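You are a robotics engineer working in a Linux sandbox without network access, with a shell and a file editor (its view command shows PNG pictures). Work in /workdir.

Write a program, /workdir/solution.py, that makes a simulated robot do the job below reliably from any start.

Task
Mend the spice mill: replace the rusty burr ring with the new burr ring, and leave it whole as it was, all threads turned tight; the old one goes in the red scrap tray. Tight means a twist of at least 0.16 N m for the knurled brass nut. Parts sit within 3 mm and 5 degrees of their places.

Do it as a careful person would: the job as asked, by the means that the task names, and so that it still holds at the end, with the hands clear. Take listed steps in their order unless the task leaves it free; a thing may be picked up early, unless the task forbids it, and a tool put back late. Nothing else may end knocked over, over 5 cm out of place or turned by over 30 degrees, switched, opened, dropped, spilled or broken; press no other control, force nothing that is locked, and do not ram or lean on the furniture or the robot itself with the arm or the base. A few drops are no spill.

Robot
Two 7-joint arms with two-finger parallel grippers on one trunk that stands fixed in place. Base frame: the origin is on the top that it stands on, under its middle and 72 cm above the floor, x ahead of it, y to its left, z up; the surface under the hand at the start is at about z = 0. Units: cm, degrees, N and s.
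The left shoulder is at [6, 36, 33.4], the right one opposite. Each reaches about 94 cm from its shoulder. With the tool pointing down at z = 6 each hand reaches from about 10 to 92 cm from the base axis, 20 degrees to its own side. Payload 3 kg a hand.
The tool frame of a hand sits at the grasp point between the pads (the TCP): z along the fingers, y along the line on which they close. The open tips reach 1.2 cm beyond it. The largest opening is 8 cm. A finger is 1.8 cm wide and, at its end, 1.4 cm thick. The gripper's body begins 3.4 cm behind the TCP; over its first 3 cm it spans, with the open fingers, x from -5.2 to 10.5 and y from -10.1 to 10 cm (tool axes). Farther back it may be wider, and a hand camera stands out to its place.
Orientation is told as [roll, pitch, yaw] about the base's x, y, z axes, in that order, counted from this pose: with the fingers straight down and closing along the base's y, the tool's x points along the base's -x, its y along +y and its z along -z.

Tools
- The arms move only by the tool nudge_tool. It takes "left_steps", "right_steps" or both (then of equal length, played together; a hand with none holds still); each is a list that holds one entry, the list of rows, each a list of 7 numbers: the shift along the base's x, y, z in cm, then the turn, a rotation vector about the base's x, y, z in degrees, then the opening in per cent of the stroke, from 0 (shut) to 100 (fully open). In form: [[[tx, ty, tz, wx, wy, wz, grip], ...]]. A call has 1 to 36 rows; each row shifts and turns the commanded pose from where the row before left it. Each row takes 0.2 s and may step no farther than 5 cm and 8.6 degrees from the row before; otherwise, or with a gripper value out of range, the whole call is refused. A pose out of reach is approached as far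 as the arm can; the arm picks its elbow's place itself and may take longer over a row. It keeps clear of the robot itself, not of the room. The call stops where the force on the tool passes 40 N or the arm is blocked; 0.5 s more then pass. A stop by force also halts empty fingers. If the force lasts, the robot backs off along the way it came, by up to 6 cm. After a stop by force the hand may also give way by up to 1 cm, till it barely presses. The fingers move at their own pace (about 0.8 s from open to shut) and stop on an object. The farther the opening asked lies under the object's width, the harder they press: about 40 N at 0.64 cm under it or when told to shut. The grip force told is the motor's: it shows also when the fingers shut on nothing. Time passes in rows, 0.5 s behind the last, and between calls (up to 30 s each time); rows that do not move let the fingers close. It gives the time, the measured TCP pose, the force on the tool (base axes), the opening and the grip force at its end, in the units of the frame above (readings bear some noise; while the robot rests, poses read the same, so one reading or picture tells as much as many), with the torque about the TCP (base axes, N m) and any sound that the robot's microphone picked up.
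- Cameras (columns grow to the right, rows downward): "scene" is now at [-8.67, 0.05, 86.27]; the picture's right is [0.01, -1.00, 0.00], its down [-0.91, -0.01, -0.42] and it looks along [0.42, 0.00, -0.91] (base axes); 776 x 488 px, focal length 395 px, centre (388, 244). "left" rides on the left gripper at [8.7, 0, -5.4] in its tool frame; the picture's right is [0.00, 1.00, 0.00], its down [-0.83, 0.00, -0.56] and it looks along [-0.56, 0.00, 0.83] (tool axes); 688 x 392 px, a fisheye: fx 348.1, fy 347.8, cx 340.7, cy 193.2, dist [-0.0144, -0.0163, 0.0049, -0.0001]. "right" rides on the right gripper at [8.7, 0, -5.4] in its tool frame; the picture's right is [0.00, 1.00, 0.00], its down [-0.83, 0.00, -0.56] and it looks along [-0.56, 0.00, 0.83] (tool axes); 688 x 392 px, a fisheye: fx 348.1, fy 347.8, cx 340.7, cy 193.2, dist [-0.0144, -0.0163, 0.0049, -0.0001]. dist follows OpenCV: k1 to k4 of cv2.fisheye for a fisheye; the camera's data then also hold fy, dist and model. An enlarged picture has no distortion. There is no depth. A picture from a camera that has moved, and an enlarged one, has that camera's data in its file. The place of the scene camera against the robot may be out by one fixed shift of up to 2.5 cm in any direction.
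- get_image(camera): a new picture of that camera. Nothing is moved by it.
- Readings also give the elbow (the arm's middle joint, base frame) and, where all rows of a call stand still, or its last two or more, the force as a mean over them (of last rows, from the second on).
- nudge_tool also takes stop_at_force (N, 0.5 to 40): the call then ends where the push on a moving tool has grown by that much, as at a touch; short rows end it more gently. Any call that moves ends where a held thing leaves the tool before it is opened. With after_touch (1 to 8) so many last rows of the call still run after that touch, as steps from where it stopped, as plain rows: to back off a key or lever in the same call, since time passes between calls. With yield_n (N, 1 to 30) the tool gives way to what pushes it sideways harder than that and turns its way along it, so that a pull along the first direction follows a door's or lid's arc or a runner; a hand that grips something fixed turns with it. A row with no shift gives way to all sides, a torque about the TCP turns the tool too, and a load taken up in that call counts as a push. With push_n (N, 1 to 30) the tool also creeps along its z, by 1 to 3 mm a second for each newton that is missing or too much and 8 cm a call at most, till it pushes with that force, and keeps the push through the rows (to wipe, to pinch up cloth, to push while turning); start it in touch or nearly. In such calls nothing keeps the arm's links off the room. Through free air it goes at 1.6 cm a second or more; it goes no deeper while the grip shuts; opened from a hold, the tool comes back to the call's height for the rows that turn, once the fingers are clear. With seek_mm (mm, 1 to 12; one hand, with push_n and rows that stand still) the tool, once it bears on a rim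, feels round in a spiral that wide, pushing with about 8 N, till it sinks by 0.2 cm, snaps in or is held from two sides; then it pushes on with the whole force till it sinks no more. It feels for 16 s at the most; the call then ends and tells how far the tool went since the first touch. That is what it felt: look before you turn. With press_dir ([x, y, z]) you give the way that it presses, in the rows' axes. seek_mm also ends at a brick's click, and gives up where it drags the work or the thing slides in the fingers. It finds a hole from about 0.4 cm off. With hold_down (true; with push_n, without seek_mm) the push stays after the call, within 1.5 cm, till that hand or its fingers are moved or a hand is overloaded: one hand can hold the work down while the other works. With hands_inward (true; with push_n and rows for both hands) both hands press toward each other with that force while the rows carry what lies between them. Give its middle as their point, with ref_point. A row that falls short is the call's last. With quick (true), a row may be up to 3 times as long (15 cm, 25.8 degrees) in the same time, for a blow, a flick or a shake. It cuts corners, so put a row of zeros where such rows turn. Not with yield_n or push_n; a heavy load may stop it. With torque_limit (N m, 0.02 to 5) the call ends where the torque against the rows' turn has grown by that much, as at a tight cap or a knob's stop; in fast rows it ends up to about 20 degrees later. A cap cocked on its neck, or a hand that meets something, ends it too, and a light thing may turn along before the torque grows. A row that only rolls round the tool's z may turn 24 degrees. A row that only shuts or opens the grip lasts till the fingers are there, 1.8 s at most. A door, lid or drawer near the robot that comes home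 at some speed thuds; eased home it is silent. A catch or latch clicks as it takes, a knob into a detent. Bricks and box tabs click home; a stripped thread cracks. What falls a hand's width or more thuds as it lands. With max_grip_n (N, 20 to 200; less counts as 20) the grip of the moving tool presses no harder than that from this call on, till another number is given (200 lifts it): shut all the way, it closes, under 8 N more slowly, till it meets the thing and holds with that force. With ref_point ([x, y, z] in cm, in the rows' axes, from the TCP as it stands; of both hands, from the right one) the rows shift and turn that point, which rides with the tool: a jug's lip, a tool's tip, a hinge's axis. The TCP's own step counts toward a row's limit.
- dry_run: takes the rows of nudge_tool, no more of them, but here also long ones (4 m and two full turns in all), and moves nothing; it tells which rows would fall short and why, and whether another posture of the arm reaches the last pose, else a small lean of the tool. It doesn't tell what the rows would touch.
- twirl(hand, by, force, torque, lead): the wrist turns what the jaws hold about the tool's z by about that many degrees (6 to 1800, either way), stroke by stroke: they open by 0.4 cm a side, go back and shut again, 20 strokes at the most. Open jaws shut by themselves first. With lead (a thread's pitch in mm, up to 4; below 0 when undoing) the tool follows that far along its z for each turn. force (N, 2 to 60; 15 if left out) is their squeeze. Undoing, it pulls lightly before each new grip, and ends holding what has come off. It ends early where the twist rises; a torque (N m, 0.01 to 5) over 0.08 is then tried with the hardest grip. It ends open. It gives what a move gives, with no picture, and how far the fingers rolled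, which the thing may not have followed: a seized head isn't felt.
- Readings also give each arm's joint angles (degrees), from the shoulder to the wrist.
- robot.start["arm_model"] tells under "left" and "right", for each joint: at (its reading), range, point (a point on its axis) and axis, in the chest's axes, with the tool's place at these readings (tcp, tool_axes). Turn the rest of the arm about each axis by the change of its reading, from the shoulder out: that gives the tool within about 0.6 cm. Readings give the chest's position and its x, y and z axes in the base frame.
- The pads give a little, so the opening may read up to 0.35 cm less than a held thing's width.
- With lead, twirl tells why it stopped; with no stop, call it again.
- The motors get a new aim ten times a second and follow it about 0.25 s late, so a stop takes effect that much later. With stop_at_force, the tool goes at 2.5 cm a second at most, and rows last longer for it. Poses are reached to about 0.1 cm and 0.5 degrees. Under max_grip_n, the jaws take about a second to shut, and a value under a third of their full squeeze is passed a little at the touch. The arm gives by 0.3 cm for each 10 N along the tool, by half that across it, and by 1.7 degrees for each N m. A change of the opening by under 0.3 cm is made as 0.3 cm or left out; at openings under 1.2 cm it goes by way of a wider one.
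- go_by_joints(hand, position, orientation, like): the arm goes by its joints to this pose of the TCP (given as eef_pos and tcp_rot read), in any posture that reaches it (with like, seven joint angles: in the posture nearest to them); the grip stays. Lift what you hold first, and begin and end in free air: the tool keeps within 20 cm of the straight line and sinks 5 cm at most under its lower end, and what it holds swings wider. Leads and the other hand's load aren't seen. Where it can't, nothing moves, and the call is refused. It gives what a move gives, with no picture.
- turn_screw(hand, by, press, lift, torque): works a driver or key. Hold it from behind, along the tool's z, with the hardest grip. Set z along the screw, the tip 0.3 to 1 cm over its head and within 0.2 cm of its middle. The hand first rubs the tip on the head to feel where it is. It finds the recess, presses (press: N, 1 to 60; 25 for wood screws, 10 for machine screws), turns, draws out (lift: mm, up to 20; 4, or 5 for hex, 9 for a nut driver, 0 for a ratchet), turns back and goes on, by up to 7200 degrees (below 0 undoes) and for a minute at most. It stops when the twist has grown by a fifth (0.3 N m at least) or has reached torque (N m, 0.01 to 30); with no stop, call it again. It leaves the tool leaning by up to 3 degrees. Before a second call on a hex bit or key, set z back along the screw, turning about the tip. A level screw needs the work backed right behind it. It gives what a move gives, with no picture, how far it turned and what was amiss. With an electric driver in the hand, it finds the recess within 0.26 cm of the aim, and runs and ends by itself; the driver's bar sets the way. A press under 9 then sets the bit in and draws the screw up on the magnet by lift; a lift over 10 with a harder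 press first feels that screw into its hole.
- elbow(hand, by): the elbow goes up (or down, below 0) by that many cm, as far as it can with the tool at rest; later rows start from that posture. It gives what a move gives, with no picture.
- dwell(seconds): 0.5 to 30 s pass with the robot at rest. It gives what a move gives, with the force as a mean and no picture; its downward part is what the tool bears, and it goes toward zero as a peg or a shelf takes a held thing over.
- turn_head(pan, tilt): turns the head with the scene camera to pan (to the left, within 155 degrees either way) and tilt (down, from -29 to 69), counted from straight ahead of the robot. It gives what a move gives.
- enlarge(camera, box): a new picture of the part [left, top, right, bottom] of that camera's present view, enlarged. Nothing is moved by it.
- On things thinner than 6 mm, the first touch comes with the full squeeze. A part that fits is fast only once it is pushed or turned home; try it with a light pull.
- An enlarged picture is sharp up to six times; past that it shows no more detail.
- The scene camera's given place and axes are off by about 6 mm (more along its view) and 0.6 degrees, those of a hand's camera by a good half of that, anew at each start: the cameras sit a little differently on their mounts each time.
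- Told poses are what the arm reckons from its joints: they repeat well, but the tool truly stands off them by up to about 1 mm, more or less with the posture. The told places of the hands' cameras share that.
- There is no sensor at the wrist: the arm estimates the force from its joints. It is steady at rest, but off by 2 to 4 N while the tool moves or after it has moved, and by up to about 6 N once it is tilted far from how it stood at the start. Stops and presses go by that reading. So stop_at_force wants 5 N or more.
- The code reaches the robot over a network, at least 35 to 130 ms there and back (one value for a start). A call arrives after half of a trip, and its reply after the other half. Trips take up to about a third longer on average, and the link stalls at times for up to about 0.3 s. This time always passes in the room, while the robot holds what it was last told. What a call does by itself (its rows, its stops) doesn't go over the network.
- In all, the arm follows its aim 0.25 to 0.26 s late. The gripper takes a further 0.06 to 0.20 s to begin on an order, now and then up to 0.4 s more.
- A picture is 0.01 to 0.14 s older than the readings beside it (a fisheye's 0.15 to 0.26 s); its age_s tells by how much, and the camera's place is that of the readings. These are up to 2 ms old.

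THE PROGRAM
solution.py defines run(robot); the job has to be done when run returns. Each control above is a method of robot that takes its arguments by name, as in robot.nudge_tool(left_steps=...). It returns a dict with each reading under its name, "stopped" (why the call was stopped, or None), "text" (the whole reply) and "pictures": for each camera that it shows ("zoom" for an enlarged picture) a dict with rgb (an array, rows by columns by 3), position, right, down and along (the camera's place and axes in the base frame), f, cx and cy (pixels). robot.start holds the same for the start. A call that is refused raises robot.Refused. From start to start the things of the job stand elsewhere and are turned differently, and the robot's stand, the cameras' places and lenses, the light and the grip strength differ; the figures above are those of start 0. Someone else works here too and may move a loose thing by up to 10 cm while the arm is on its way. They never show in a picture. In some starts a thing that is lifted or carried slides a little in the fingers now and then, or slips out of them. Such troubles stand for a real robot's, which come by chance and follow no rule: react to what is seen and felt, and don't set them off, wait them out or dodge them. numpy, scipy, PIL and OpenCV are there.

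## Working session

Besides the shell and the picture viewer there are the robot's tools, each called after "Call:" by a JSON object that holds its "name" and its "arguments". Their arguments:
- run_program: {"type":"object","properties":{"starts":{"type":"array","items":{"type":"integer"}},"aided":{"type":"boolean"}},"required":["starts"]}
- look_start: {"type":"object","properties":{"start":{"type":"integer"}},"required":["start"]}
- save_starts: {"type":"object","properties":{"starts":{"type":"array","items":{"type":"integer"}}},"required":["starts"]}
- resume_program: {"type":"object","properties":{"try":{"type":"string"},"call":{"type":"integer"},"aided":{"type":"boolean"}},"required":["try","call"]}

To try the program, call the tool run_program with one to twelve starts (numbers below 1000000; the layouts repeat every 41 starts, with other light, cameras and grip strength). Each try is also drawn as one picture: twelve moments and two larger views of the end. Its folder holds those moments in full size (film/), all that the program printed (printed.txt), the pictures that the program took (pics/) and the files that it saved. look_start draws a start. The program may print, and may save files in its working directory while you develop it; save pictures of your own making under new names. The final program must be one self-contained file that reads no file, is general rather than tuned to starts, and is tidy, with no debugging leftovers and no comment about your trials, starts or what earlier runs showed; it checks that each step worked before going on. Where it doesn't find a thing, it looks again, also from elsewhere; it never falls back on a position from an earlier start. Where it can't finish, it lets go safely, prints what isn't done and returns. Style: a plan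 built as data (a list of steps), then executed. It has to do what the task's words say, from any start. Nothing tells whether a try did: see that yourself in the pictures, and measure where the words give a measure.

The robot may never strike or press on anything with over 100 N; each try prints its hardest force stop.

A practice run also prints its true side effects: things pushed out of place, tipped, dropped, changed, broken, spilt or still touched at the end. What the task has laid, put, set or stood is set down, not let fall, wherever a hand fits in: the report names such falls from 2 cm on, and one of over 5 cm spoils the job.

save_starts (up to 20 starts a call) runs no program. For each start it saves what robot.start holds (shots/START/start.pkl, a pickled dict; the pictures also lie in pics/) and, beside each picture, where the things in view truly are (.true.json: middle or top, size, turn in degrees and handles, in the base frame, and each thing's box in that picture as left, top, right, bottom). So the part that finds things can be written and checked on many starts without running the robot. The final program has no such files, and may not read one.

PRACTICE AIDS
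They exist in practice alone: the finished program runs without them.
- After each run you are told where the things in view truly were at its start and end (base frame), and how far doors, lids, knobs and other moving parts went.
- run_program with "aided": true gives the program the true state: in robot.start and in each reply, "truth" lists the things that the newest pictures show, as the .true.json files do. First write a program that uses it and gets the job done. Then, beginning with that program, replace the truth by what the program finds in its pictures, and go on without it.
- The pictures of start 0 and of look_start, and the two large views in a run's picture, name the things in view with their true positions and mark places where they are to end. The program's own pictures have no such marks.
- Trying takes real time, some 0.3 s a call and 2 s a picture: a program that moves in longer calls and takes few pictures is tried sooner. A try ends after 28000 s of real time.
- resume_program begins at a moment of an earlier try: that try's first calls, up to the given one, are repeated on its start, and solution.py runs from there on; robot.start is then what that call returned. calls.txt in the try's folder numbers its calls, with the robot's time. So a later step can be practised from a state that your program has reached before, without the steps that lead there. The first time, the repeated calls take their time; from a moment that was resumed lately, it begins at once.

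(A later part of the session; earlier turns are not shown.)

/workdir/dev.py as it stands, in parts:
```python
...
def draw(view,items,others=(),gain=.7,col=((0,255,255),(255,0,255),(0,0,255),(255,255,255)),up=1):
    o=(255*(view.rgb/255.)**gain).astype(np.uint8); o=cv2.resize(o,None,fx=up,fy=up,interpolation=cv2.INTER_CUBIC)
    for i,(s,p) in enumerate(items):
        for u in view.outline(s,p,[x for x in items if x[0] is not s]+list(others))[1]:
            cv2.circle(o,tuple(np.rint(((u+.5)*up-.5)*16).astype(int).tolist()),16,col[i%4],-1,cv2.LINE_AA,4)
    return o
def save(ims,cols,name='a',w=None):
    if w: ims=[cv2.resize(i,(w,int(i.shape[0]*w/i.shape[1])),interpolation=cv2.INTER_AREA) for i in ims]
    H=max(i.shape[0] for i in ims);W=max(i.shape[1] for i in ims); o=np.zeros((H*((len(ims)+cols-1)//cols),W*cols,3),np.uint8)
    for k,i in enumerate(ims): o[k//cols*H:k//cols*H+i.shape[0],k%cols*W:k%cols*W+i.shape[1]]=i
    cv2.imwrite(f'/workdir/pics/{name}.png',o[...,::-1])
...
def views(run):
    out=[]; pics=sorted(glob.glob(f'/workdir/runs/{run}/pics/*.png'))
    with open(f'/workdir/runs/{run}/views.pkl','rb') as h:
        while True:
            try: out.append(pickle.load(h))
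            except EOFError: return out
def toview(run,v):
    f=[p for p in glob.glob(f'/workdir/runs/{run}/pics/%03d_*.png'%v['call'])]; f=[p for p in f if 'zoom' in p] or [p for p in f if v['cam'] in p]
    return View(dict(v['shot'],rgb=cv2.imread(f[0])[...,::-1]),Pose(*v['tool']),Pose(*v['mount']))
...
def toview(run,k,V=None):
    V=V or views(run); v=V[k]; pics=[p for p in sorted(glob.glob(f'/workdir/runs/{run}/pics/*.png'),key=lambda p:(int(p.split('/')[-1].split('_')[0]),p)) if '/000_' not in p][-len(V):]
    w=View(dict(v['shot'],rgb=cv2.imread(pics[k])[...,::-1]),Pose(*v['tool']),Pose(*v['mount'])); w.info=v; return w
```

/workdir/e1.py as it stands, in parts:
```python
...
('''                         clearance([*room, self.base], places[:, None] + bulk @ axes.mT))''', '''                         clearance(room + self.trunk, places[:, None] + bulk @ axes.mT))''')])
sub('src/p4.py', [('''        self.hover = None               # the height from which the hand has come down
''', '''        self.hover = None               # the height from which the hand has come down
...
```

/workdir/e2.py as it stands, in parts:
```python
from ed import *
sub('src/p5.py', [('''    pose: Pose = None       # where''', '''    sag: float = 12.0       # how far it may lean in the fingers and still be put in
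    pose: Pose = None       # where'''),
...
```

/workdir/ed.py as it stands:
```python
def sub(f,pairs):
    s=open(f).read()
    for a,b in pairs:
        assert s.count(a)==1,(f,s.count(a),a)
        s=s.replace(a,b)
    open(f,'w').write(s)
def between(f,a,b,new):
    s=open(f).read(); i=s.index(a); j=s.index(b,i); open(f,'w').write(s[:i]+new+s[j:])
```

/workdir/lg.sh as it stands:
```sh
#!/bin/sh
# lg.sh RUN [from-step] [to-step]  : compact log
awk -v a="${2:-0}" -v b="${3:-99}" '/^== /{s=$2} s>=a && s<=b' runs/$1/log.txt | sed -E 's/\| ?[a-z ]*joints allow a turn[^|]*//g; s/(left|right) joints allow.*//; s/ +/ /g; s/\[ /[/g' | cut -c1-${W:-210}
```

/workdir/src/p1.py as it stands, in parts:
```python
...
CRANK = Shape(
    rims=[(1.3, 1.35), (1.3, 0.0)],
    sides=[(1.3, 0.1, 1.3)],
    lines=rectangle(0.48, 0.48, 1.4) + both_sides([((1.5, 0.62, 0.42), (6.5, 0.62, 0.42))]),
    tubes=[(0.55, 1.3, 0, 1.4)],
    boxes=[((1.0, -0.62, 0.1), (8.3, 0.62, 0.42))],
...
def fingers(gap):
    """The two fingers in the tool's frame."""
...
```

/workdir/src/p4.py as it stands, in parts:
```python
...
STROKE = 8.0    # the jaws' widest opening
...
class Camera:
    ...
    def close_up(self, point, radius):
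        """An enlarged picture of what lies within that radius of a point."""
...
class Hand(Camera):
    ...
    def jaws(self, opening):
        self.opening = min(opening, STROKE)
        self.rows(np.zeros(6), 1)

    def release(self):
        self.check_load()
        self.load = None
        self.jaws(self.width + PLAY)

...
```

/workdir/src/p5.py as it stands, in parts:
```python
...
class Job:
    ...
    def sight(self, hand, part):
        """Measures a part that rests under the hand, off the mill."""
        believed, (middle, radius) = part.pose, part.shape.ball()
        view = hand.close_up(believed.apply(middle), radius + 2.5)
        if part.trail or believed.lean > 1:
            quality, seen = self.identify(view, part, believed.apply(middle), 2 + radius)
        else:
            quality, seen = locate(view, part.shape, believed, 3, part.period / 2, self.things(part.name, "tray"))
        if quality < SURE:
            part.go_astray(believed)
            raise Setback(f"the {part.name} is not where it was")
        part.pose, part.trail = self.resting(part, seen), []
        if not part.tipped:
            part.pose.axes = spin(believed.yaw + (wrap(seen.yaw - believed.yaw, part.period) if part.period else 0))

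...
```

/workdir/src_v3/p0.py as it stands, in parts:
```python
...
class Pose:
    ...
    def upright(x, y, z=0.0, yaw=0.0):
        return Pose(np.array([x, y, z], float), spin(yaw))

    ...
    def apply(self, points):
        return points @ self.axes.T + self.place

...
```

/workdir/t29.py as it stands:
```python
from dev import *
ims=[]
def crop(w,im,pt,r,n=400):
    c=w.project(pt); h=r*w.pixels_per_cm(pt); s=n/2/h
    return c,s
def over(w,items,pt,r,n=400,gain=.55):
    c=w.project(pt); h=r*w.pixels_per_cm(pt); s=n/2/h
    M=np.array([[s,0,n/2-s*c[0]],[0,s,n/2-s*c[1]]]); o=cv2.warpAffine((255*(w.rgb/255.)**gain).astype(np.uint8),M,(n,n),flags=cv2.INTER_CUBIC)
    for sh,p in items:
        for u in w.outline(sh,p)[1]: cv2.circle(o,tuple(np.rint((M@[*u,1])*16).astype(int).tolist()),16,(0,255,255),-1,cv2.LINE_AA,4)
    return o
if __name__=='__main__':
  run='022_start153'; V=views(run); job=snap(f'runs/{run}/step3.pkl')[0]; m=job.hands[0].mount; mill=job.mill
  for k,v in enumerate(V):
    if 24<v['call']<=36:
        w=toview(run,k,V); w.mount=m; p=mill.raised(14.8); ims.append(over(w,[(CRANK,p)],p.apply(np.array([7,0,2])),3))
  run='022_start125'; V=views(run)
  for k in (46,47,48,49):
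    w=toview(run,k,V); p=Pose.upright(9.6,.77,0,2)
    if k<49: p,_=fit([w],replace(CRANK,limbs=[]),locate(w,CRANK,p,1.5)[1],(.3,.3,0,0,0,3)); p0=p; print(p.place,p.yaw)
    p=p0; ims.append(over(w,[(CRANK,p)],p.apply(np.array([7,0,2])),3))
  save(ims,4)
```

```bash
cd /workdir; cat > t50.py <<'EOF'
from t29 import *
run='034_start119'; V=views(run); K={v['call']:k for k,v in enumerate(V)}
ims=[]; p=Pose.upright(32.1,17.43,0,140)
for c in (283,291,294,326,332,322):
    w=toview(run,K[c],V); w.blinds=[(fingers(V[K[c]]['gap']),w.tool)]; ims.append(draw(w,[(CRANK,p)]))
save(ims,3,w=560)
EOF
OMP_NUM_THREADS=1 python t50.py; for s in 120 121 128 131 123; do echo; echo == $s; grep -B6 -A12 '!!' runs/034_start$s/log.txt | grep -v 'get_image\|dwell\|evidence\|fit (\|truth' | sed -E 's/ +/ /g' | cut -c1-170 | head -52; done
```

```text
== 120
 #251 enlarge right
 locate (37.03 0.83 0.00|120.0^0.0) r3 -> (36.96 0.89 -0.09|120.0^0.0) q 0.81
 #252 t582 nudge r {'stop_at_force': 7.0} [37.01, 0.85, 2.24] [0.1, 0.0, 120.0] F [1.7, 0.2, 1.3] gap 4.37 
 #254 enlarge right
 match 0.01
!! screw the nut on tight: the nut is not between the fingers
 #255 t585 nudge r [37.03, 0.81, 11.37] [0.1, 0.0, 120.0] F [1.5, 1.4, -0.4] gap 4.37 
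> recover nut
> hunt nut (36.96 0.89 0.00|120.0^0.0) 
> identify nut 
 locate (36.96 0.89 0.00|-0.0^0.0) r15 -> (44.95 -2.60 -0.11|-0.0^0.0) q 0.72
 locate_tipped lean 90 r15 -> (22.57 -7.08 1.34|-158.3^90.0) q 0.29
 locate_tipped lean 180 r15 -> (23.27 -7.09 1.73|-0.0^0.0) q 0.24
--
 locate (21.99 14.66 16.20|-112.6^0.0) r0.5 -> (21.96 14.68 16.20|-112.6^0.0) q 0.79
== 11 take the hands away calls 293
 #294 t815 go_by r [26.63, -6.72, 51.61] [0.0, -0.4, 62.6] F [2.1, 1.1, 0.8] gap 4.47 q [ 53 -35 1 125 1 90 -8] d1 
 #295 t817 go_by r [13.26, -13.05, 72.24] [0.0, 21.6, 72.3] F [2.4, 1.1, 1.2] gap 4.47 q [ 69 -20 2 75 0 147 -1] d3 
!! done 816.8

== 121
 #179 enlarge left
 locate (16.05 -2.03 0.00|-90.0^0.0) r3 -> (16.07 -2.06 -0.01|-90.0^0.0) q 0.81
 #180 t451 nudge l {'stop_at_force': 7.0} [16.05, -2.0, 6.0] [0.0, -0.1, 149.8] F [-1.0, -2.7, 1.6] gap 7.62 
 #182 enlarge left
 match 0.13
!! put the hopper back: the hopper is not between the fingers
 #183 t454 nudge l [16.02, -2.02, 15.26] [0.1, 0.0, 149.8] F [-0.9, -1.0, -0.1] gap 7.62 
> recover hopper
> hunt hopper (16.07 -2.06 0.00|-90.0^0.0) 
> identify hopper 
 locate (16.07 -2.06 0.00|-0.0^0.0) r15 -> (11.60 1.35 -0.12|-0.0^0.0) q 0.84
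 locate_tipped lean 90 r15 -> (13.83 -0.50 2.80|143.3^90.0) q 0.42
 locate_tipped lean 180 r15 -> (11.59 1.36 5.16|-0.0^0.0) q 0.67
--
 locate (21.37 -15.41 0.00|-94.4^0.0) r3 -> (21.37 -15.39 0.00|-94.4^0.0) q 0.62
> insert left (21.37 -15.41 9.00|-94.4^0.0)
 #227 t561 nudge l {'stop_at_force': 7.0} [21.41, -15.46, 16.67] [-0.2, 0.0, -94.6] F [0.7, -1.4, 0.9] gap 5.56 
> check_hold left
 #229 enlarge left
 locate_held (21.39 -15.48 11.27|-94.6^0.2) -> (21.39 -15.47 10.70|-94.6^0.2) q 0.81
!! put the hopper back: the hopper has slid in the fingers
 #230 t566 cpu2.0 nudge l [21.37, -15.39, 24.31] [-0.2, 0.0, -94.6] F [0.2, -1.6, -0.7] gap 5.56 
> bring left hopper 
> park left left 
 #231 t568 cpu1.1 go_by l [21.38, -15.47, 30.45] [-0.2, 0.1, -94.6] F [0.0, -0.4, -0.9] gap 5.56 q [ 73 0 0 123 0 57 -21] d1 
 #232 t570 go_by l [43.05, -16.94, 15.9] [0.1, 0.0, -89.9] F [-2.2, -0.9, 2.1] gap 5.56 q [ 59 29 -4 105 3 46 -37] d1 
> check_hold left
 #234 enlarge left
 locate_held (43.02 -16.99 10.01|-89.9^0.1) -> (43.02 -16.98 10.03|-89.9^0.1) q 0.78
 hold: tcp in part (-0.00 0.00 5.97|-0.0^0.0) tilt 0.0
> set_down left (43.00 -17.00 0.00|-90.0^0.0)
 #235 t575 nudge l {'stop_at_force': 7.0} [42.99, -17.01, 7.81] [0.1, -0.1, -89.9] F [1.0, -1.0, 2.0] gap 5.56 
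 #236 t578 nudge l {'stop_at_force': 7.0} [43.03, -17.0, 5.92] [-0.2, 0.1, -90.3] F [-0.4, -0.3, 2.5] gap 5.56 stopped in row 13 (left hand): the force on the tool change
--
== 11 take the hands away calls 339
 #340 t892 go_by l [33.68, -2.15, 37.14] [-1.9, 12.8, -129.9] F [-0.9, -1.0, 0.7] gap 4.49 q [ 20 -14 36 125 -4 72 -74] d1 
 #341 t894 go_by l [34.63, 14.53, 51.6] [0.1, -0.3, -36.8] F [-0.6, -3.2, 1.1] gap 4.49 q [ 37 -35 0 125 0 90 0] d0 
 #342 t896 go_by l [12.91, 12.89, 72.18] [-0.1, 22.0, -73.2] F [-1.2, -0.7, 0.7] gap 4.49 q [ 70 -20 2 75 0 147 -1] d3 
!! done 896.5

== 128
> pick right new ring 
 #148 t401 cpu2.4 nudge r [21.1, -12.4, 13.13] [-0.1, 44.9, 46.8] F [0.4, 1.8, 1.4] gap 6.06 
 #149 t403 go_by r [0.93, 9.54, 18.5] [-0.2, 44.9, 30.8] F [0.1, 1.3, 0.9] gap 6.06 q [ 57 15 27 127 30 72 37] d1 
 #150 t405 go_by r [1.0, 9.53, 12.52] [-0.1, 44.9, 30.8] F [0.7, 3.2, 1.1] gap 6.06 q [ 58 23 26 127 28 64 35] d1 
 #152 enlarge right
 locate (0.98 9.55 0.00|83.4^0.0) r3 -> (1.06 9.43 -0.00|26.5^0.0) q 0.83
!! put the new ring in the mill: the right hand cannot get at the new ring
> bring right new ring 
> pick right new ring 
 #153 t409 cpu2.6 nudge r [1.0, 9.53, 12.52] [-0.1, 44.9, 30.8] F [0.6, 3.2, 1.1] gap 6.06 
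 #154 t411 go_by r [1.13, 9.46, 12.45] [0.0, 44.8, 49.0] F [0.5, 2.0, 1.5] gap 6.06 q [ 65 26 22 120 18 73 28] d0 
 #156 enlarge right
 locate (1.06 9.43 0.00|26.5^0.0) r3 -> (1.05 9.43 0.04|26.5^0.0) q 0.83
 #157 t417 nudge r {'stop_at_force': 7.0} [1.14, 9.46, 3.12] [-0.1, 44.9, 49.3] F [0.1, 1.4, 1.5] gap 6.06 
 #159 enlarge right
 match 0.79
 #160 t420 nudge r {'stop_at_force': 7.0} [1.1, 9.41, 2.35] [0.0, 45.6, 48.8] F [0.8, 1.2, 3.1] gap 6.06 
 #161 t422 nudge r [1.1, 9.4, 2.34] [0.4, 45.3, 48.6] F [-0.1, 0.9, 1.8] gap 4.12 
--
 locate (22.32 17.91 16.20|-120.4^0.0) r0.5 -> (22.34 17.82 16.36|-120.4^0.0) q 0.79
== 11 take the hands away calls 293
 #294 t760 go_by r [26.5, -6.72, 51.57] [0.0, -0.5, 75.1] F [-0.4, -0.7, 1.1] gap 4.58 q [ 54 -35 1 125 1 90 -21] d1 
 #295 t763 go_by r [13.11, -12.97, 72.21] [-0.3, 21.9, 72.8] F [0.3, 0.6, 0.7] gap 4.58 q [ 70 -20 2 75 0 147 -1] d3 
!! done 762.7

== 131
 #61 t298 nudge l [28.38, -14.25, 18.43] [0.0, 0.3, -102.9] F [-0.9, -0.1, 0.6] gap 2.55 
 #62 t300 nudge l {'stop_at_force': 7.0} [28.35, -14.22, 20.03] [0.0, 0.3, -102.9] F [-0.8, -1.5, -0.1] gap 2.52 
 #63 t302 nudge l [28.35, -14.23, 27.54] [0.0, 0.4, -102.9] F [-1.2, 0.1, -1.3] gap 2.52 
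> check_hold left
 #65 enlarge left
 locate_held (28.35 -14.23 26.14|17.1^0.3) -> (28.37 -14.32 25.15|17.2^1.5) q 0.79
!! unscrew the nut: the nut has slid in the fingers
> park left
 #66 t308 cpu2.0 go_by l [34.12, 4.09, 12.36] [-0.8, -1.0, -119.7] F [-1.2, 0.2, 0.1] gap 2.52 q [ 57 4 -8 152 4 26 -75] d5 
> check_hold left
 #68 enlarge left
 locate_held (34.05 4.00 10.03|-0.1^0.1) -> (34.05 4.01 10.04|-0.1^0.1) q 0.81
 hold: tcp in part (0.06 0.11 2.38|-120.1^1.3) tilt -1.0
> set_down left (34.00 4.00 0.00|-0.0^0.0)
 #69 t313 nudge l {'stop_at_force': 7.0} [34.07, 4.1, 4.2] [-0.8, -1.1, -120.2] F [-2.1, -1.0, -0.3] gap 2.52 
 #70 t316 nudge l {'stop_at_force': 7.0} [34.12, 4.09, 2.32] [-0.8, -0.6, -119.7] F [-0.8, -0.3, 1.8] gap 2.52 stopped in row 12 (left hand): the force on the tool change
 #71 t317 nudge l [34.03, 4.14, 2.34] [-0.8, -0.6, -119.7] F [-0.8, -0.6, 1.4] gap 4.51 
 #72 t319 nudge l [34.01, 4.1, 12.39] [-0.8, -0.6, -119.7] F [-1.0, -0.7, -0.1] gap 4.51 
 #74 enlarge left
--
> pick left new ring 
 #147 t442 cpu2.1 nudge l [34.48, -43.53, 12.79] [-0.3, 44.8, 137.0] F [-2.2, -3.1, -0.2] gap 6.03 
 #148 t445 go_by l [34.28, -33.62, 7.68] [7.7, 2.9, -106.1] F [-2.2, -0.4, -1.2] gap 6.03 q [ 70 54 -1 75 -10 50 -31] d1 
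 #149 t448 go_by l [18.15, -28.0, 12.49] [0.0, 44.8, -15.0] F [-0.8, 1.7, 1.5] gap 6.03 q [62 50 11 77 28 82 45] d1 
 #151 enlarge left
 locate (18.17 -27.97 0.00|-67.7^0.0) r3 -> (17.54 -28.41 0.00|-53.5^0.0) q 0.77
!! put the new ring in the mill: the left hand cannot get at the new ring
> bring left new ring 
> pick left new ring 
 #152 t451 cpu1.8 nudge l [18.17, -27.98, 12.5] [-0.1, 44.9, -15.2] F [-0.9, 1.7, 1.8] gap 6.03 
 #153 t455 cpu1.5 go_by l [45.92, -35.92, 51.7] [-54.9, -38.0, -24.6] F [-1.7, -4.3, -1.5] gap 6.03 q [ 50 27 12 75 52 32 -21] d2 
 #154 t458 go_by l [17.5, -28.41, 12.4] [0.1, -28.1, -151.2] F [-0.6, -1.4, -0.8] gap 6.03 q [ 84 33 -9 106 49 45 -112] d4 
 #156 enlarge left
 locate (17.54 -28.41 0.00|-53.5^0.0) r3 -> (17.57 -28.44 0.04|-53.2^0.0) q 0.76
 #157 t465 nudge l {'stop_at_force': 7.0} [17.5, -28.4, 3.27] [0.0, -28.1, -150.7] F [-0.9, 1.5, 0.8] gap 6.03 
 #159 enlarge left
 match 0.66
 #160 t467 nudge l {'stop_at_force': 7.0} [17.48, -28.47, 2.38] [-0.3, -27.7, -150.5] F [-2.0, 1.2, 0.0] gap 6.03 
--
> check_hold left
 #168 enlarge left
 locate_held (45.95 28.02 9.99|-30.0^0.2) -> (46.03 28.09 9.97|-29.2^0.2) q 0.67
 hold: tcp in part (-0.00 0.01 2.43|-97.1^28.0) tilt -28.0
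> set_down left (46.00 28.00 0.00|-30.0^0.0)
 #169 t484 nudge l {'stop_at_force': 7.0} [46.11, 27.93, 4.27] [-0.3, -27.8, -126.7] F [-0.1, 0.2, -0.2] gap 0.93 stopped in row 17 (left hand): the held thing left the t
!! put the new ring in the mill: the new ring has slipped out of the fingers
 #170 t485 nudge l [46.12, 27.93, 4.25] [-0.3, -27.8, -126.7] F [0.0, 0.0, -0.7] gap 2.81 
 #171 t487 nudge l [46.1, 27.94, 12.41] [-0.3, -27.7, -126.7] F [-1.0, 0.8, -0.5] gap 2.81 
> recover new ring
> hunt new ring (46.10 27.93 1.84|-29.7^0.3) 
> identify new ring 
 locate (46.10 27.93 0.00|-0.0^0.0) r15 -> (46.03 28.01 -0.05|-21.5^0.0) q 0.74

== 123
 hold: tcp in part (-0.13 -0.04 1.73|30.0^0.0) tilt 0.0
> park right
 #66 t298 go_by r [34.02, 0.8, 11.71] [0.0, -0.2, 120.2] F [-1.2, 0.4, 0.0] gap 2.54 q [ 43 9 9 145 -3 26 -65] d3 
> check_hold right
 #68 enlarge right
 locate_held (33.97 0.98 10.00|90.3^0.2) -> (33.94 0.97 9.73|90.3^0.2) q 0.79
!! unscrew the nut: the nut has slid in the fingers
> park right
 #69 t300 go_by r [34.05, -2.08, 12.04] [0.2, 0.0, 119.9] F [-0.7, -0.6, -0.5] gap 2.54 q [ 56 6 -5 149 1 25 -70] d3 
> check_hold right
 #71 enlarge right
 locate_held (34.00 -1.96 10.03|89.9^0.2) -> (33.96 -1.94 10.00|89.9^0.2) q 0.80
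 hold: tcp in part (-0.14 -0.10 2.03|30.0^0.0) tilt 0.0
> set_down right (34.00 -2.00 0.00|90.0^0.0)
 #72 t306 nudge r {'stop_at_force': 7.0} [34.09, -2.15, 3.87] [-0.4, -0.2, 119.9] F [-1.8, -0.2, 0.9] gap 2.54 
 #73 t309 nudge r {'stop_at_force': 7.0} [34.12, -2.09, 1.94] [0.1, 0.2, 120.4] F [-2.8, 0.0, 0.7] gap 2.54 stopped in row 12 (right hand): the force on the tool changed 
 #74 t310 nudge r [34.12, -2.09, 1.93] [0.1, 0.2, 120.4] F [-2.3, 0.3, 0.2] gap 4.55 
 #75 t312 nudge r [34.03, -2.12, 12.02] [0.1, 0.2, 120.4] F [-1.5, -0.6, -0.1] gap 4.55 
 #77 enlarge right
--
 locate (24.09 16.02 16.20|-153.8^0.0) r0.5 -> (24.08 15.92 16.34|-153.8^0.0) q 0.84
== 11 take the hands away calls 269
 #270 t732 go_by r [26.72, -6.8, 51.55] [0.1, -0.2, 56.7] F [-1.5, -0.3, 0.2] gap 4.49 q [ 56 -35 -1 125 0 90 -2] d1 
 #271 t734 go_by r [13.82, -13.26, 72.16] [0.1, 21.9, 71.1] F [-0.5, -1.1, -0.2] gap 4.49 q [ 69 -20 1 75 0 147 -1] d2 
!! done 734.4
```

View /workdir/pics/a.png

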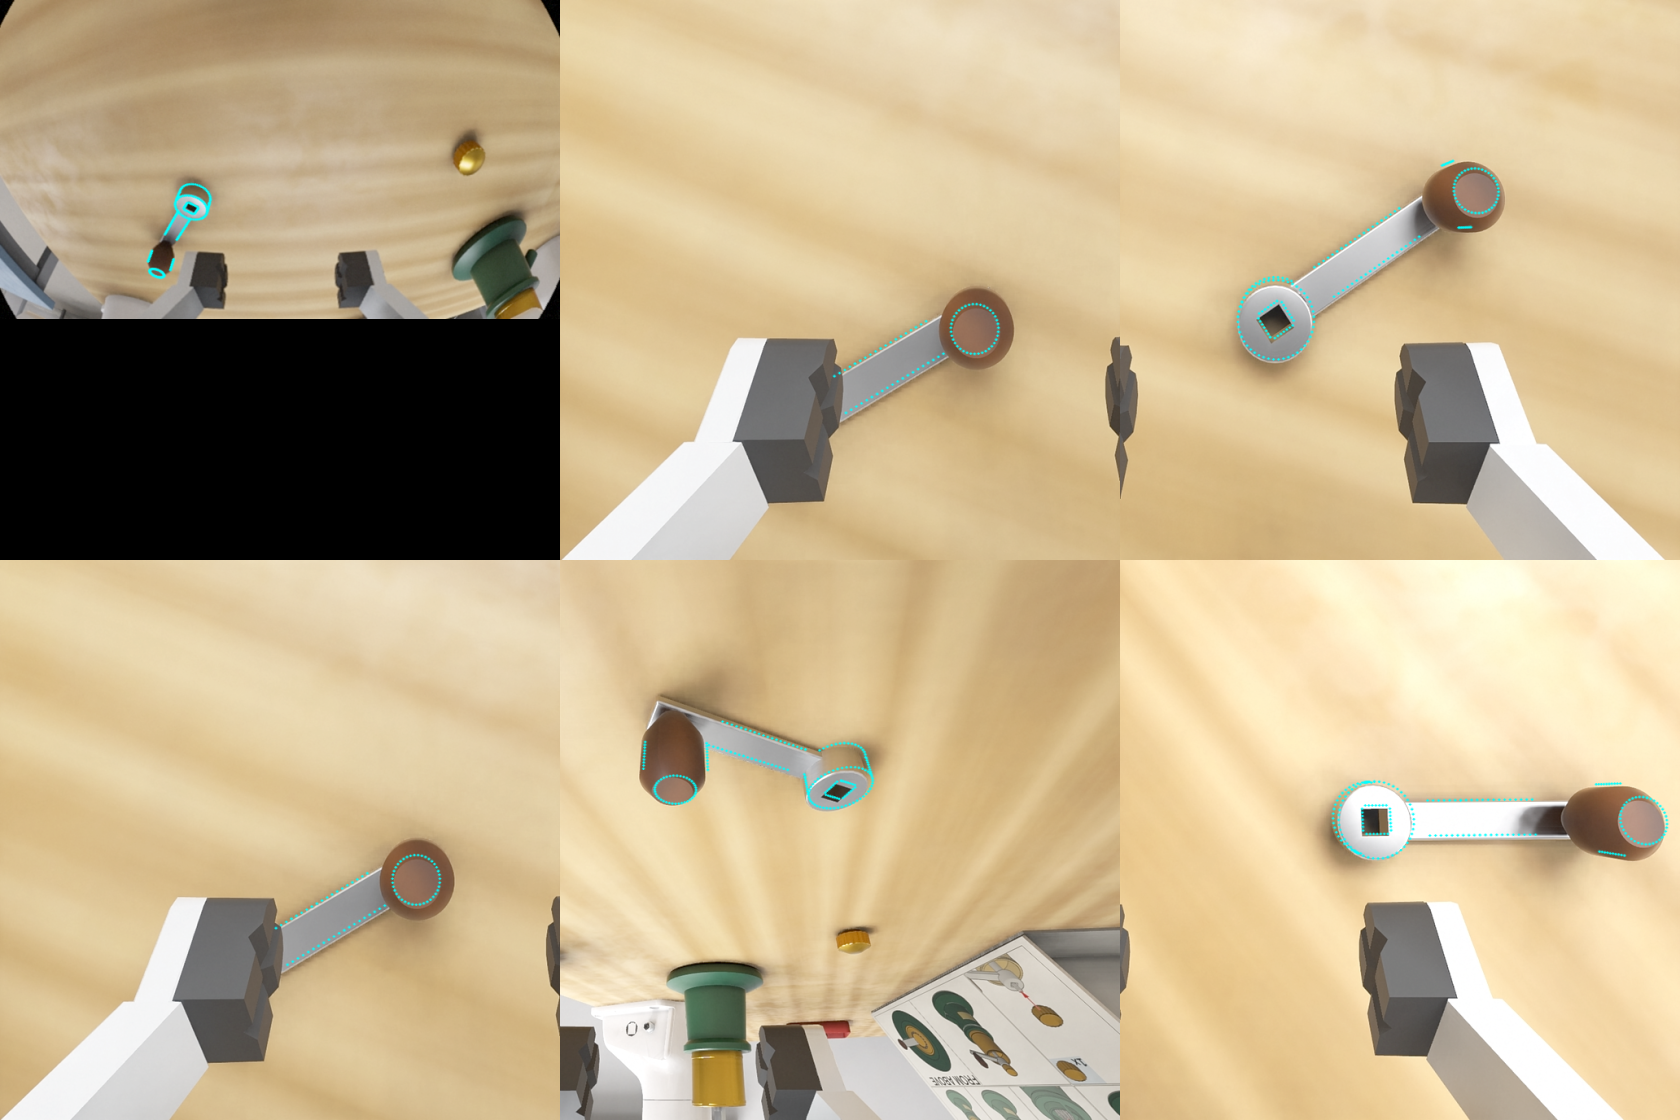

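```bash
cd /workdir; W=200 ./lg.sh 034_start131 3 3 | grep -v 'enlarge\|get_image\|dwell\|match\|fit (' | sed -n 6,26p; for r in runs/034_*; do echo -n "${r:9}: "; awk '/^== /{s=$2} s==3 && /twirl/{match($0,/rolled: [-0-9.]+/); printf "%s%s%s ", substr($0,RSTART+8,RLENGTH-10), ($0~/come off/?"off":""), ($0~/too hard|torque asked/?"HARD":"")} s==3 && /nudge.*stopped in row/{printf "P "} s==3 && /hold: tcp/{printf "h=%s ", substr($7,1,4)} s==10 && /twirl/{match($0,/rolled: [-0-9.]+/); printf " +%s", substr($0,RSTART+8,RLENGTH-10)}' $r/log.txt; echo; done
```

```text
 locate (28.44 -14.26 -0.00|-101.9^0.0) r3 -> (28.46 -14.29 -0.00|-102.0^0.0) q 0.71
 #42 t70 nudge l {'stop_at_force': 7.0} [28.45, -14.3, 18.47] [-0.1, 0.1, 138.0] F [-0.7, 0.3, 0.9] gap 4.51 
 #45 t73 nudge l {'stop_at_force': 7.0} [28.47, -14.22, 17.65] [0.1, -0.4, 138.0] F [0.0, 0.2, -0.3] gap 4.51 
 #46 t74 nudge l [28.44, -14.26, 17.66] [0.1, -0.4, 138.1] F [-1.4, -1.1, -0.2] gap 2.63 
 #47 t75 nudge l [28.44, -14.25, 17.65] [0.1, -0.4, 138.1] F [-0.2, 0.5, -0.5] gap 4.55 
 #48 t76 nudge l {'stop_at_force': 7.0} [28.45, -14.25, 17.76] [-0.1, 0.1, 138.0] F [0.2, 0.7, -0.5] gap 4.55 
keys ['stopped', 'text', 'time', 'chest position', 'chest axes', 'head pan, tilt', 'fingers rolled', 'strokes', 'truth', 'pictures']
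 #49 t143 twirl l {'by': -1080} [28.38, -14.28, 17.99] [-0.1, -1.0, 38.3] F [-1.4, 0.4, 0.0] gap 4.14 fingers rolled: -980.0 | strokes: 6
 #50 t144 nudge l [28.38, -14.28, 17.98] [-0.1, -1.0, 38.3] F [-1.7, 0.2, 0.0] gap 4.55 
 #51 t145 nudge l {'stop_at_force': 7.0} [28.44, -14.25, 18.12] [-0.2, -0.1, 38.3] F [-0.5, 0.8, -0.9] gap 4.55 
 #52 t217 twirl l {'by': -820.0} [28.42, -14.24, 18.37] [0.1, 0.3, -41.5] F [-1.6, 0.5, -0.8] gap 4.07 fingers rolled: -820.0 | strokes: 6
 #53 t218 nudge l [28.42, -14.24, 18.37] [0.1, 0.3, -41.5] F [-1.8, 0.9, -0.9] gap 4.55 
 #54 t219 nudge l {'stop_at_force': 7.0} [28.45, -14.27, 18.26] [0.1, 0.4, -41.5] F [-1.6, 0.2, -0.8] gap 4.55 
 #55 t240 twirl l {'by': -240} [28.42, -14.28, 18.3] [0.0, -0.1, 18.5] F [-2.1, 0.3, 0.1] gap 4.07 fingers rolled: -240.0 | strokes: 2
 #56 t241 nudge l [28.43, -14.28, 18.3] [0.0, 0.0, 18.5] F [-2.1, 0.5, -0.2] gap 2.55 
 #57 t242 nudge l {'stop_at_force': 7.0} [28.43, -14.28, 18.3] [0.0, 0.0, 18.5] F [-1.8, 0.4, 0.0] gap 2.55 stopped in row 3 (left hand): the force on the tool changed by as much as was asked; the com
 #58 t243 nudge l [28.43, -14.28, 18.3] [0.0, 0.0, 18.5] F [-2.0, 0.2, -0.1] gap 4.55 
 #59 t244 nudge l {'stop_at_force': 7.0} [28.43, -14.28, 18.3] [0.0, 0.0, 18.5] F [-1.8, 0.3, 0.1] gap 4.55 
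 #60 t296 twirl l {'by': -240} [28.38, -14.25, 18.43] [0.0, 0.3, -102.9] F [-0.8, -0.1, 0.5] gap 4.07 fingers rolled: -240.0 | strokes: 6
 #61 t298 nudge l [28.38, -14.25, 18.43] [0.0, 0.3, -102.9] F [-0.9, -0.1, 0.6] gap 2.55 
 #62 t300 nudge l {'stop_at_force': 7.0} [28.35, -14.22, 20.03] [0.0, 0.3, -102.9] F [-0.8, -1.5, -0.1] gap 2.52 
start117: -940 -860 -240 P -160off h=1.65 h=1.66  +1080 +970 +149
start119: -990 -810 -240 P -210off h=1.51 h=1.52 P 
start120: -950 -850 -240 P -203HARD h=1.67 h=1.61 P  +990 +900 +300
start121: -1020 -780 -240 P -210off h=1.57 h=1.61 P  +920 +930 +326
start123: -930 -870 -240 P -240 h=1.73 h=2.03 P  +1080 +980 +125
start124: -930 -870 -240 P -181off h=1.71 h=1.74 P  +1080 +980 +125
start126: -1010 -790 -240 P -240 P -240 h=1.58 h=1.58  +960 +900 +326
start127: -1010 -790 -240 P -220HARD P -240 h=1.47 h=1.49 P  +1050 +900 +248
start128: -920 -880 -240 P -180off h=1.51 h=1.58  +1080 +890 +261
start129: -980 -820 -240 P -240 h=1.56 h=1.56  +920 +910 +318
start130: -980 -820 -240 P -200off h=1.61 h=1.62  +1080 +960 +149
start131: -980 -820 -240 P -240 h=2.38 P  +1000 +930 +275
```

```bash
cd /workdir; cat > e3.py <<'EOF'
from ed import *
sub('src/p4.py', [('''    def release(self):''', '''    def wide_view(self, point, radius):
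        """A close-up for which the empty jaws open wide, where they hide least."""
        opening = self.opening
        self.jaws(STROKE)
        view = self.close_up(point, radius)
        self.jaws(opening)
        return view

    def release(self):''')])
sub('src/p5.py', [('view = hand.close_up(believed.apply(middle), radius + 2.5)', 'view = hand.wide_view(believed.apply(middle), radius + 2.5)')])
EOF
python e3.py; cp runs/034_start119/step9.pkl /workdir/r119_9.pkl; ./build.sh dev "RESUME='/workdir/r119_9.pkl'"; sed -n 272,276p runs/034_start119/calls.txt | cut -c1-150
```

```text
1886 solution.py
272 624.5 s dwell
273 624.6 s enlarge
274 626.3 s nudge_tool
275 630.8 s go_by_joints
276 631.9 s dwell
```

Call:
{"name": "resume_program", "arguments": {"try": "034_start119", "call": 273, "aided": true}}

```text
start 119: the program ran to its end; ended at 1047 s after 124 calls; force stops 0; side effects: none; picture: runs/035_start119/film.png
truly, at the start (base frame, cm): green spice mill middle [18.2, -15.2, 8.6], turned -71.0 degrees; new burr ring middle [34.4, -39.9, 1.1], turned -67.0 degrees; brass hopper middle [18.2, -15.2, 11.7], turned -71.0 degrees; steel crank middle [19.4, -18.7, 16.7], turned -71.0 degrees; knurled brass nut middle [18.2, -15.2, 17.1], turned -71.0 degrees; rusty burr ring middle [18.2, -15.2, 10.1], turned -71.0 degrees; scrap top [28.9, -64.8, 0.4], turned -93.0 degrees; leaflet middle [53.2, -32.3, 13.3], turned -103.0 degrees; red scrap tray middle [28.9, -64.8, 1.3], turned -93.0 degrees
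truly, at the end (base frame, cm): green spice mill middle [18.2, -15.2, 8.6], turned -72.0 degrees; new burr ring middle [18.2, -15.2, 10.1], turned -71.0 degrees; brass hopper middle [18.2, -15.2, 11.7], turned -72.0 degrees; steel crank middle [19.4, -18.7, 16.7], turned -73.0 degrees; knurled brass nut middle [18.2, -15.2, 17.1], turned 75.0 degrees; rusty burr ring middle [29.0, -64.6, 1.5], turned 161.0 degrees; scrap top [29.0, -64.9, 0.4], turned -93.0 degrees
put the crank back: the crank is not between the fingers
done 1047.1
```

```bash
cd /workdir; W=170 ./lg.sh 035_start119 9 9 | grep -v 'enlarge\|get_image\|dwell\|evidence\|fit (' | sed -n 16,120p
```

```text
> identify crank 
 locate (37.09 9.97 0.00|-0.0^0.0) r15 -> (32.02 17.47 -0.25|139.9^0.0) q 0.79
 locate_tipped lean 82 r15 -> (32.81 16.13 1.31|-159.8^83.2) q 0.36
 locate_tipped lean 82 r15 -> (30.27 20.10 1.23|139.4^81.3) q 0.43
 -> (32.02 17.47 -0.25|139.9^0.0) lean 0 way 0 q 0.79
> bring left crank 
> pick right crank 
 #286 t676 cpu32.7 nudge r [18.41, -15.38, 72.22] [0.1, 22.2, 58.8] F [-0.7, -1.5, -2.3] gap 4.42 
 #287 t679 go_by l [33.48, 12.98, 51.64] [0.1, 0.2, 173.4] F [1.3, 0.1, -0.1] gap 4.38 q [41 -35 -1 125 0 90 -146] d1 
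 #288 t683 go_by l [11.9, 12.63, 72.27] [0.1, 22.0, -75.9] F [2.8, 1.7, -0.8] gap 4.38 q [76 -20 0 75 0 147 0] d1 
 #289 t687 cpu2.5 go_by r [52.39, -30.76, 69.09] [-1.9, 8.2, 28.8] F [1.4, 0.2, -1.1] gap 4.42 q [23 7 -16 53 -4 128 -24] d7 
 #290 t690 go_by r [26.34, 22.33, 12.92] [-0.2, 45.0, 19.9] F [-1.6, -1.6, -1.0] gap 4.42 q [58 48 5 78 25 90 34] d3 
 #291 t691 nudge r [26.34, 22.33, 12.91] [-0.2, 45.0, 19.9] F [-1.6, -1.7, -0.9] gap 8.0 
 #294 t694 nudge r [26.34, 22.33, 12.91] [-0.2, 45.0, 19.9] F [-1.5, -1.7, -1.0] gap 4.4 
> identify crank 
 locate (29.20 19.85 0.00|-0.0^0.0) r7.34017321816437 -> (32.39 17.41 -0.39|-45.6^0.0) q 0.67
 locate_tipped lean 82 r7 -> (31.62 16.51 1.33|140.7^81.4) q 0.37
 locate_tipped lean 82 r7 -> (29.44 18.71 1.32|-40.1^83.9) q 0.43
 -> (32.39 17.41 -0.39|-45.6^0.0) lean 0 way 0 q 0.67
 #295 t722 cpu26.3 go_by r [37.64, 12.09, 12.88] [-0.1, 44.9, 14.2] F [-3.3, -2.3, 0.1] gap 4.4 q [46 42 4 87 21 89 27] d1 
 #296 t724 nudge r [37.68, 12.02, 12.87] [-0.1, 44.9, 14.2] F [-3.1, -2.8, 0.9] gap 8.0 
 #299 t726 nudge r [37.68, 12.02, 12.87] [-0.1, 44.9, 14.2] F [-3.2, -2.7, 0.8] gap 4.4 
 locate (32.39 17.41 0.00|-45.6^0.0) r3 -> (32.18 17.41 -0.10|139.7^0.0) q 0.72
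 #300 t731 cpu3.8 go_by r [26.4, 22.29, 12.89] [-0.4, 44.9, 19.5] F [-1.5, -2.2, 1.1] gap 4.4 q [59 48 4 78 25 90 34] d2 
 #301 t732 nudge r [26.39, 22.27, 12.9] [-0.3, 44.9, 19.6] F [-1.0, -2.3, 0.9] gap 8.0 
 #304 t735 nudge r [26.39, 22.26, 12.9] [-0.3, 44.9, 19.6] F [-0.9, -2.4, 0.8] gap 4.4 
 locate (32.18 17.41 0.00|139.7^0.0) r3 -> (32.39 17.42 -0.39|139.8^0.0) q 0.61
 #305 t740 nudge r {'stop_at_force': 7.0} [26.56, 22.27, 3.71] [0.3, 45.2, 20.0] F [-2.2, -1.2, -0.8] gap 4.4 
 match 0.62
 #308 t742 nudge r {'stop_at_force': 7.0} [26.41, 22.37, 2.94] [0.3, 45.2, 20.0] F [-2.0, -2.2, -0.4] gap 4.4 
 #309 t744 nudge r [26.4, 22.37, 2.93] [-0.2, 45.0, 19.7] F [-1.3, -2.6, -0.5] gap 2.24 
 #310 t746 nudge r [26.37, 22.33, 12.85] [-0.3, 45.0, 19.6] F [-1.2, -2.6, -0.9] gap 2.24 
> check_hold right
 locate_held (32.11 17.46 9.98|139.7^0.1) -> (32.38 17.87 9.96|143.7^0.1) q 0.64
 hold: tcp in part (7.51 -0.04 2.91|-124.0^45.0) tilt 45.0
> park right left 
 #313 t753 cpu4.4 go_by r [36.57, 10.8, 12.99] [0.1, 45.0, 26.1] F [-2.5, -4.1, -2.0] gap 2.24 q [49 42 2 87 16 93 19] d0 
> check_hold right
 locate_held (43.06 7.03 9.97|150.1^0.1) -> (43.06 7.04 9.98|150.2^0.1) q 0.65
 hold: tcp in part (7.50 -0.04 2.90|-124.0^45.0) tilt 45.0
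> set_down right (43.00 7.00 0.00|150.0^0.0)
 #316 t758 nudge r {'stop_at_force': 7.0} [36.48, 10.78, 3.9] [0.1, 45.1, 26.2] F [-1.5, -1.8, -0.3] gap 2.24 
 #317 t760 nudge r {'stop_at_force': 7.0} [36.64, 10.87, 2.95] [-0.1, 45.0, 25.7] F [-0.5, -2.6, -0.3] gap 2.24 stopped in row 7 (right hand): the force on the tool chang
 #318 t762 nudge r [36.59, 10.8, 2.95] [-0.1, 45.0, 25.7] F [-0.8, -3.4, 0.3] gap 4.12 
 #319 t764 nudge r [36.54, 10.81, 12.92] [-0.1, 45.0, 25.7] F [-3.4, -3.0, -1.2] gap 4.12 
 #320 t765 nudge r [36.55, 10.82, 12.93] [-0.1, 45.0, 25.7] F [-3.2, -2.9, -1.0] gap 8.0 
 #323 t767 nudge r [36.55, 10.82, 12.93] [-0.1, 45.0, 25.7] F [-3.3, -2.9, -1.0] gap 4.1 
 locate (43.00 7.00 0.00|150.0^0.0) r3 -> (43.06 6.47 -0.39|145.7^0.0) q 0.61
> pick left crank 
 #324 t769 cpu1.1 nudge l [11.88, 12.62, 72.23] [0.1, 22.1, -76.0] F [0.9, 1.8, 0.1] gap 4.38 
 #325 t771 go_by r [58.98, -18.94, 45.79] [-15.6, 40.4, 6.7] F [-1.9, -2.1, -0.7] gap 4.1 q [31 40 -21 43 0 140 -3] d2 
 #326 t774 go_by r [18.44, -15.41, 72.29] [-0.1, 21.9, 58.9] F [1.1, 0.9, -0.1] gap 4.1 q [56 -20 2 75 0 147 -1] d3 
 #327 t779 go_by l [34.07, 13.64, 51.58] [0.3, 0.0, 163.5] F [0.8, -0.4, 2.1] gap 4.38 q [39 -35 0 125 0 90 -158] d0 
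 #328 t781 go_by l [43.06, 6.45, 11.44] [0.1, 0.1, 169.8] F [1.2, 0.4, 2.0] gap 4.38 q [59 12 -19 143 9 27 -158] d1 
 #329 t782 nudge l [43.07, 6.46, 11.43] [0.1, 0.1, 169.7] F [1.2, -0.1, 1.9] gap 7.98 
 #332 t785 nudge l [43.07, 6.46, 11.43] [0.1, 0.1, 169.7] F [1.2, -0.1, 1.9] gap 4.38 
 locate (43.06 6.47 0.00|145.7^0.0) r3 -> (42.79 6.42 -0.09|145.7^0.0) q 0.73
 #333 t791 cpu1.4 nudge l {'stop_at_force': 7.0} [42.86, 6.45, 2.12] [0.1, 0.1, 169.7] F [0.2, 0.4, 1.8] gap 4.38 
 match 0.82
 #336 t793 nudge l {'stop_at_force': 7.0} [42.72, 6.39, 1.37] [-0.3, -0.1, 169.3] F [0.5, 2.7, 1.1] gap 4.38 
 #337 t795 nudge l [42.72, 6.39, 1.36] [-0.3, -0.1, 169.3] F [0.7, 2.9, 1.0] gap 2.4 
 #338 t797 nudge l [42.69, 6.41, 11.46] [-0.3, 0.0, 169.3] F [1.6, -0.1, -2.3] gap 2.38 
> check_hold left
 locate_held (42.71 6.43 10.04|145.3^0.3) -> (42.65 6.43 9.96|146.0^0.3) q 0.79
 hold: tcp in part (-0.05 -0.03 1.48|23.3^0.0) tilt 0.0
 #341 t803 go_by l [18.15, -15.16, 26.29] [-0.3, 0.1, -48.3] F [2.1, 1.5, 0.5] gap 2.38 q [70 1 6 128 0 51 28] d9 
> check_hold left
 locate_held (18.19 -15.21 24.78|-71.1^0.3) -> (18.18 -15.21 24.79|-71.3^0.3) q 0.76
 hold: tcp in part (-0.05 -0.02 1.47|23.5^0.0) tilt 0.0
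 locate (18.24 -15.19 0.00|-71.2^0.0) r3 -> (18.19 -15.15 -0.08|-71.2^0.0) q 0.63
> insert left (18.24 -15.19 14.80|-71.2^0.0)
 #346 t810 nudge l {'stop_at_force': 7.0} [18.22, -15.15, 18.9] [-0.1, -0.2, -47.8] F [1.9, 0.6, 2.5] gap 2.38 
> check_hold left
 locate_held (18.26 -15.19 17.44|-71.3^0.2) -> (18.28 -15.21 17.42|-71.2^0.2) q 0.71
 hold: tcp in part (-0.08 -0.04 1.49|23.4^0.0) tilt 0.0
 #349 t812 nudge l {'stop_at_force': 7.0} [18.13, -15.12, 17.98] [0.4, -0.1, -47.8] F [0.2, -0.8, 1.2] gap 2.38 
 #350 t814 nudge l {'stop_at_force': 7.0} [18.19, -15.18, 17.27] [0.4, -0.1, -47.8] F [3.6, 0.3, 0.3] gap 2.38 stopped in row 8 (left hand): the force on the tool changed
 #351 t817 nudge l {'push_n': 8, 'seek_mm': 3} [18.29, -15.22, 16.17] [-0.1, -0.3, -47.8] F [1.0, 0.6, 3.4] gap 2.38 the left tool went since the first touch: [0.1, -0.03
 #352 t818 nudge l [18.29, -15.22, 16.17] [-0.1, -0.3, -47.8] F [1.3, 0.3, 2.6] gap 4.38 
 #353 t820 nudge l [18.29, -15.26, 26.38] [-0.2, -0.4, -47.8] F [2.3, 1.0, 0.2] gap 4.38 
> check_seat left crank
 locate (18.24 -15.19 14.80|-71.2^0.0) r0.5 -> (18.25 -15.18 14.81|-71.2^0.0) q 0.69
```

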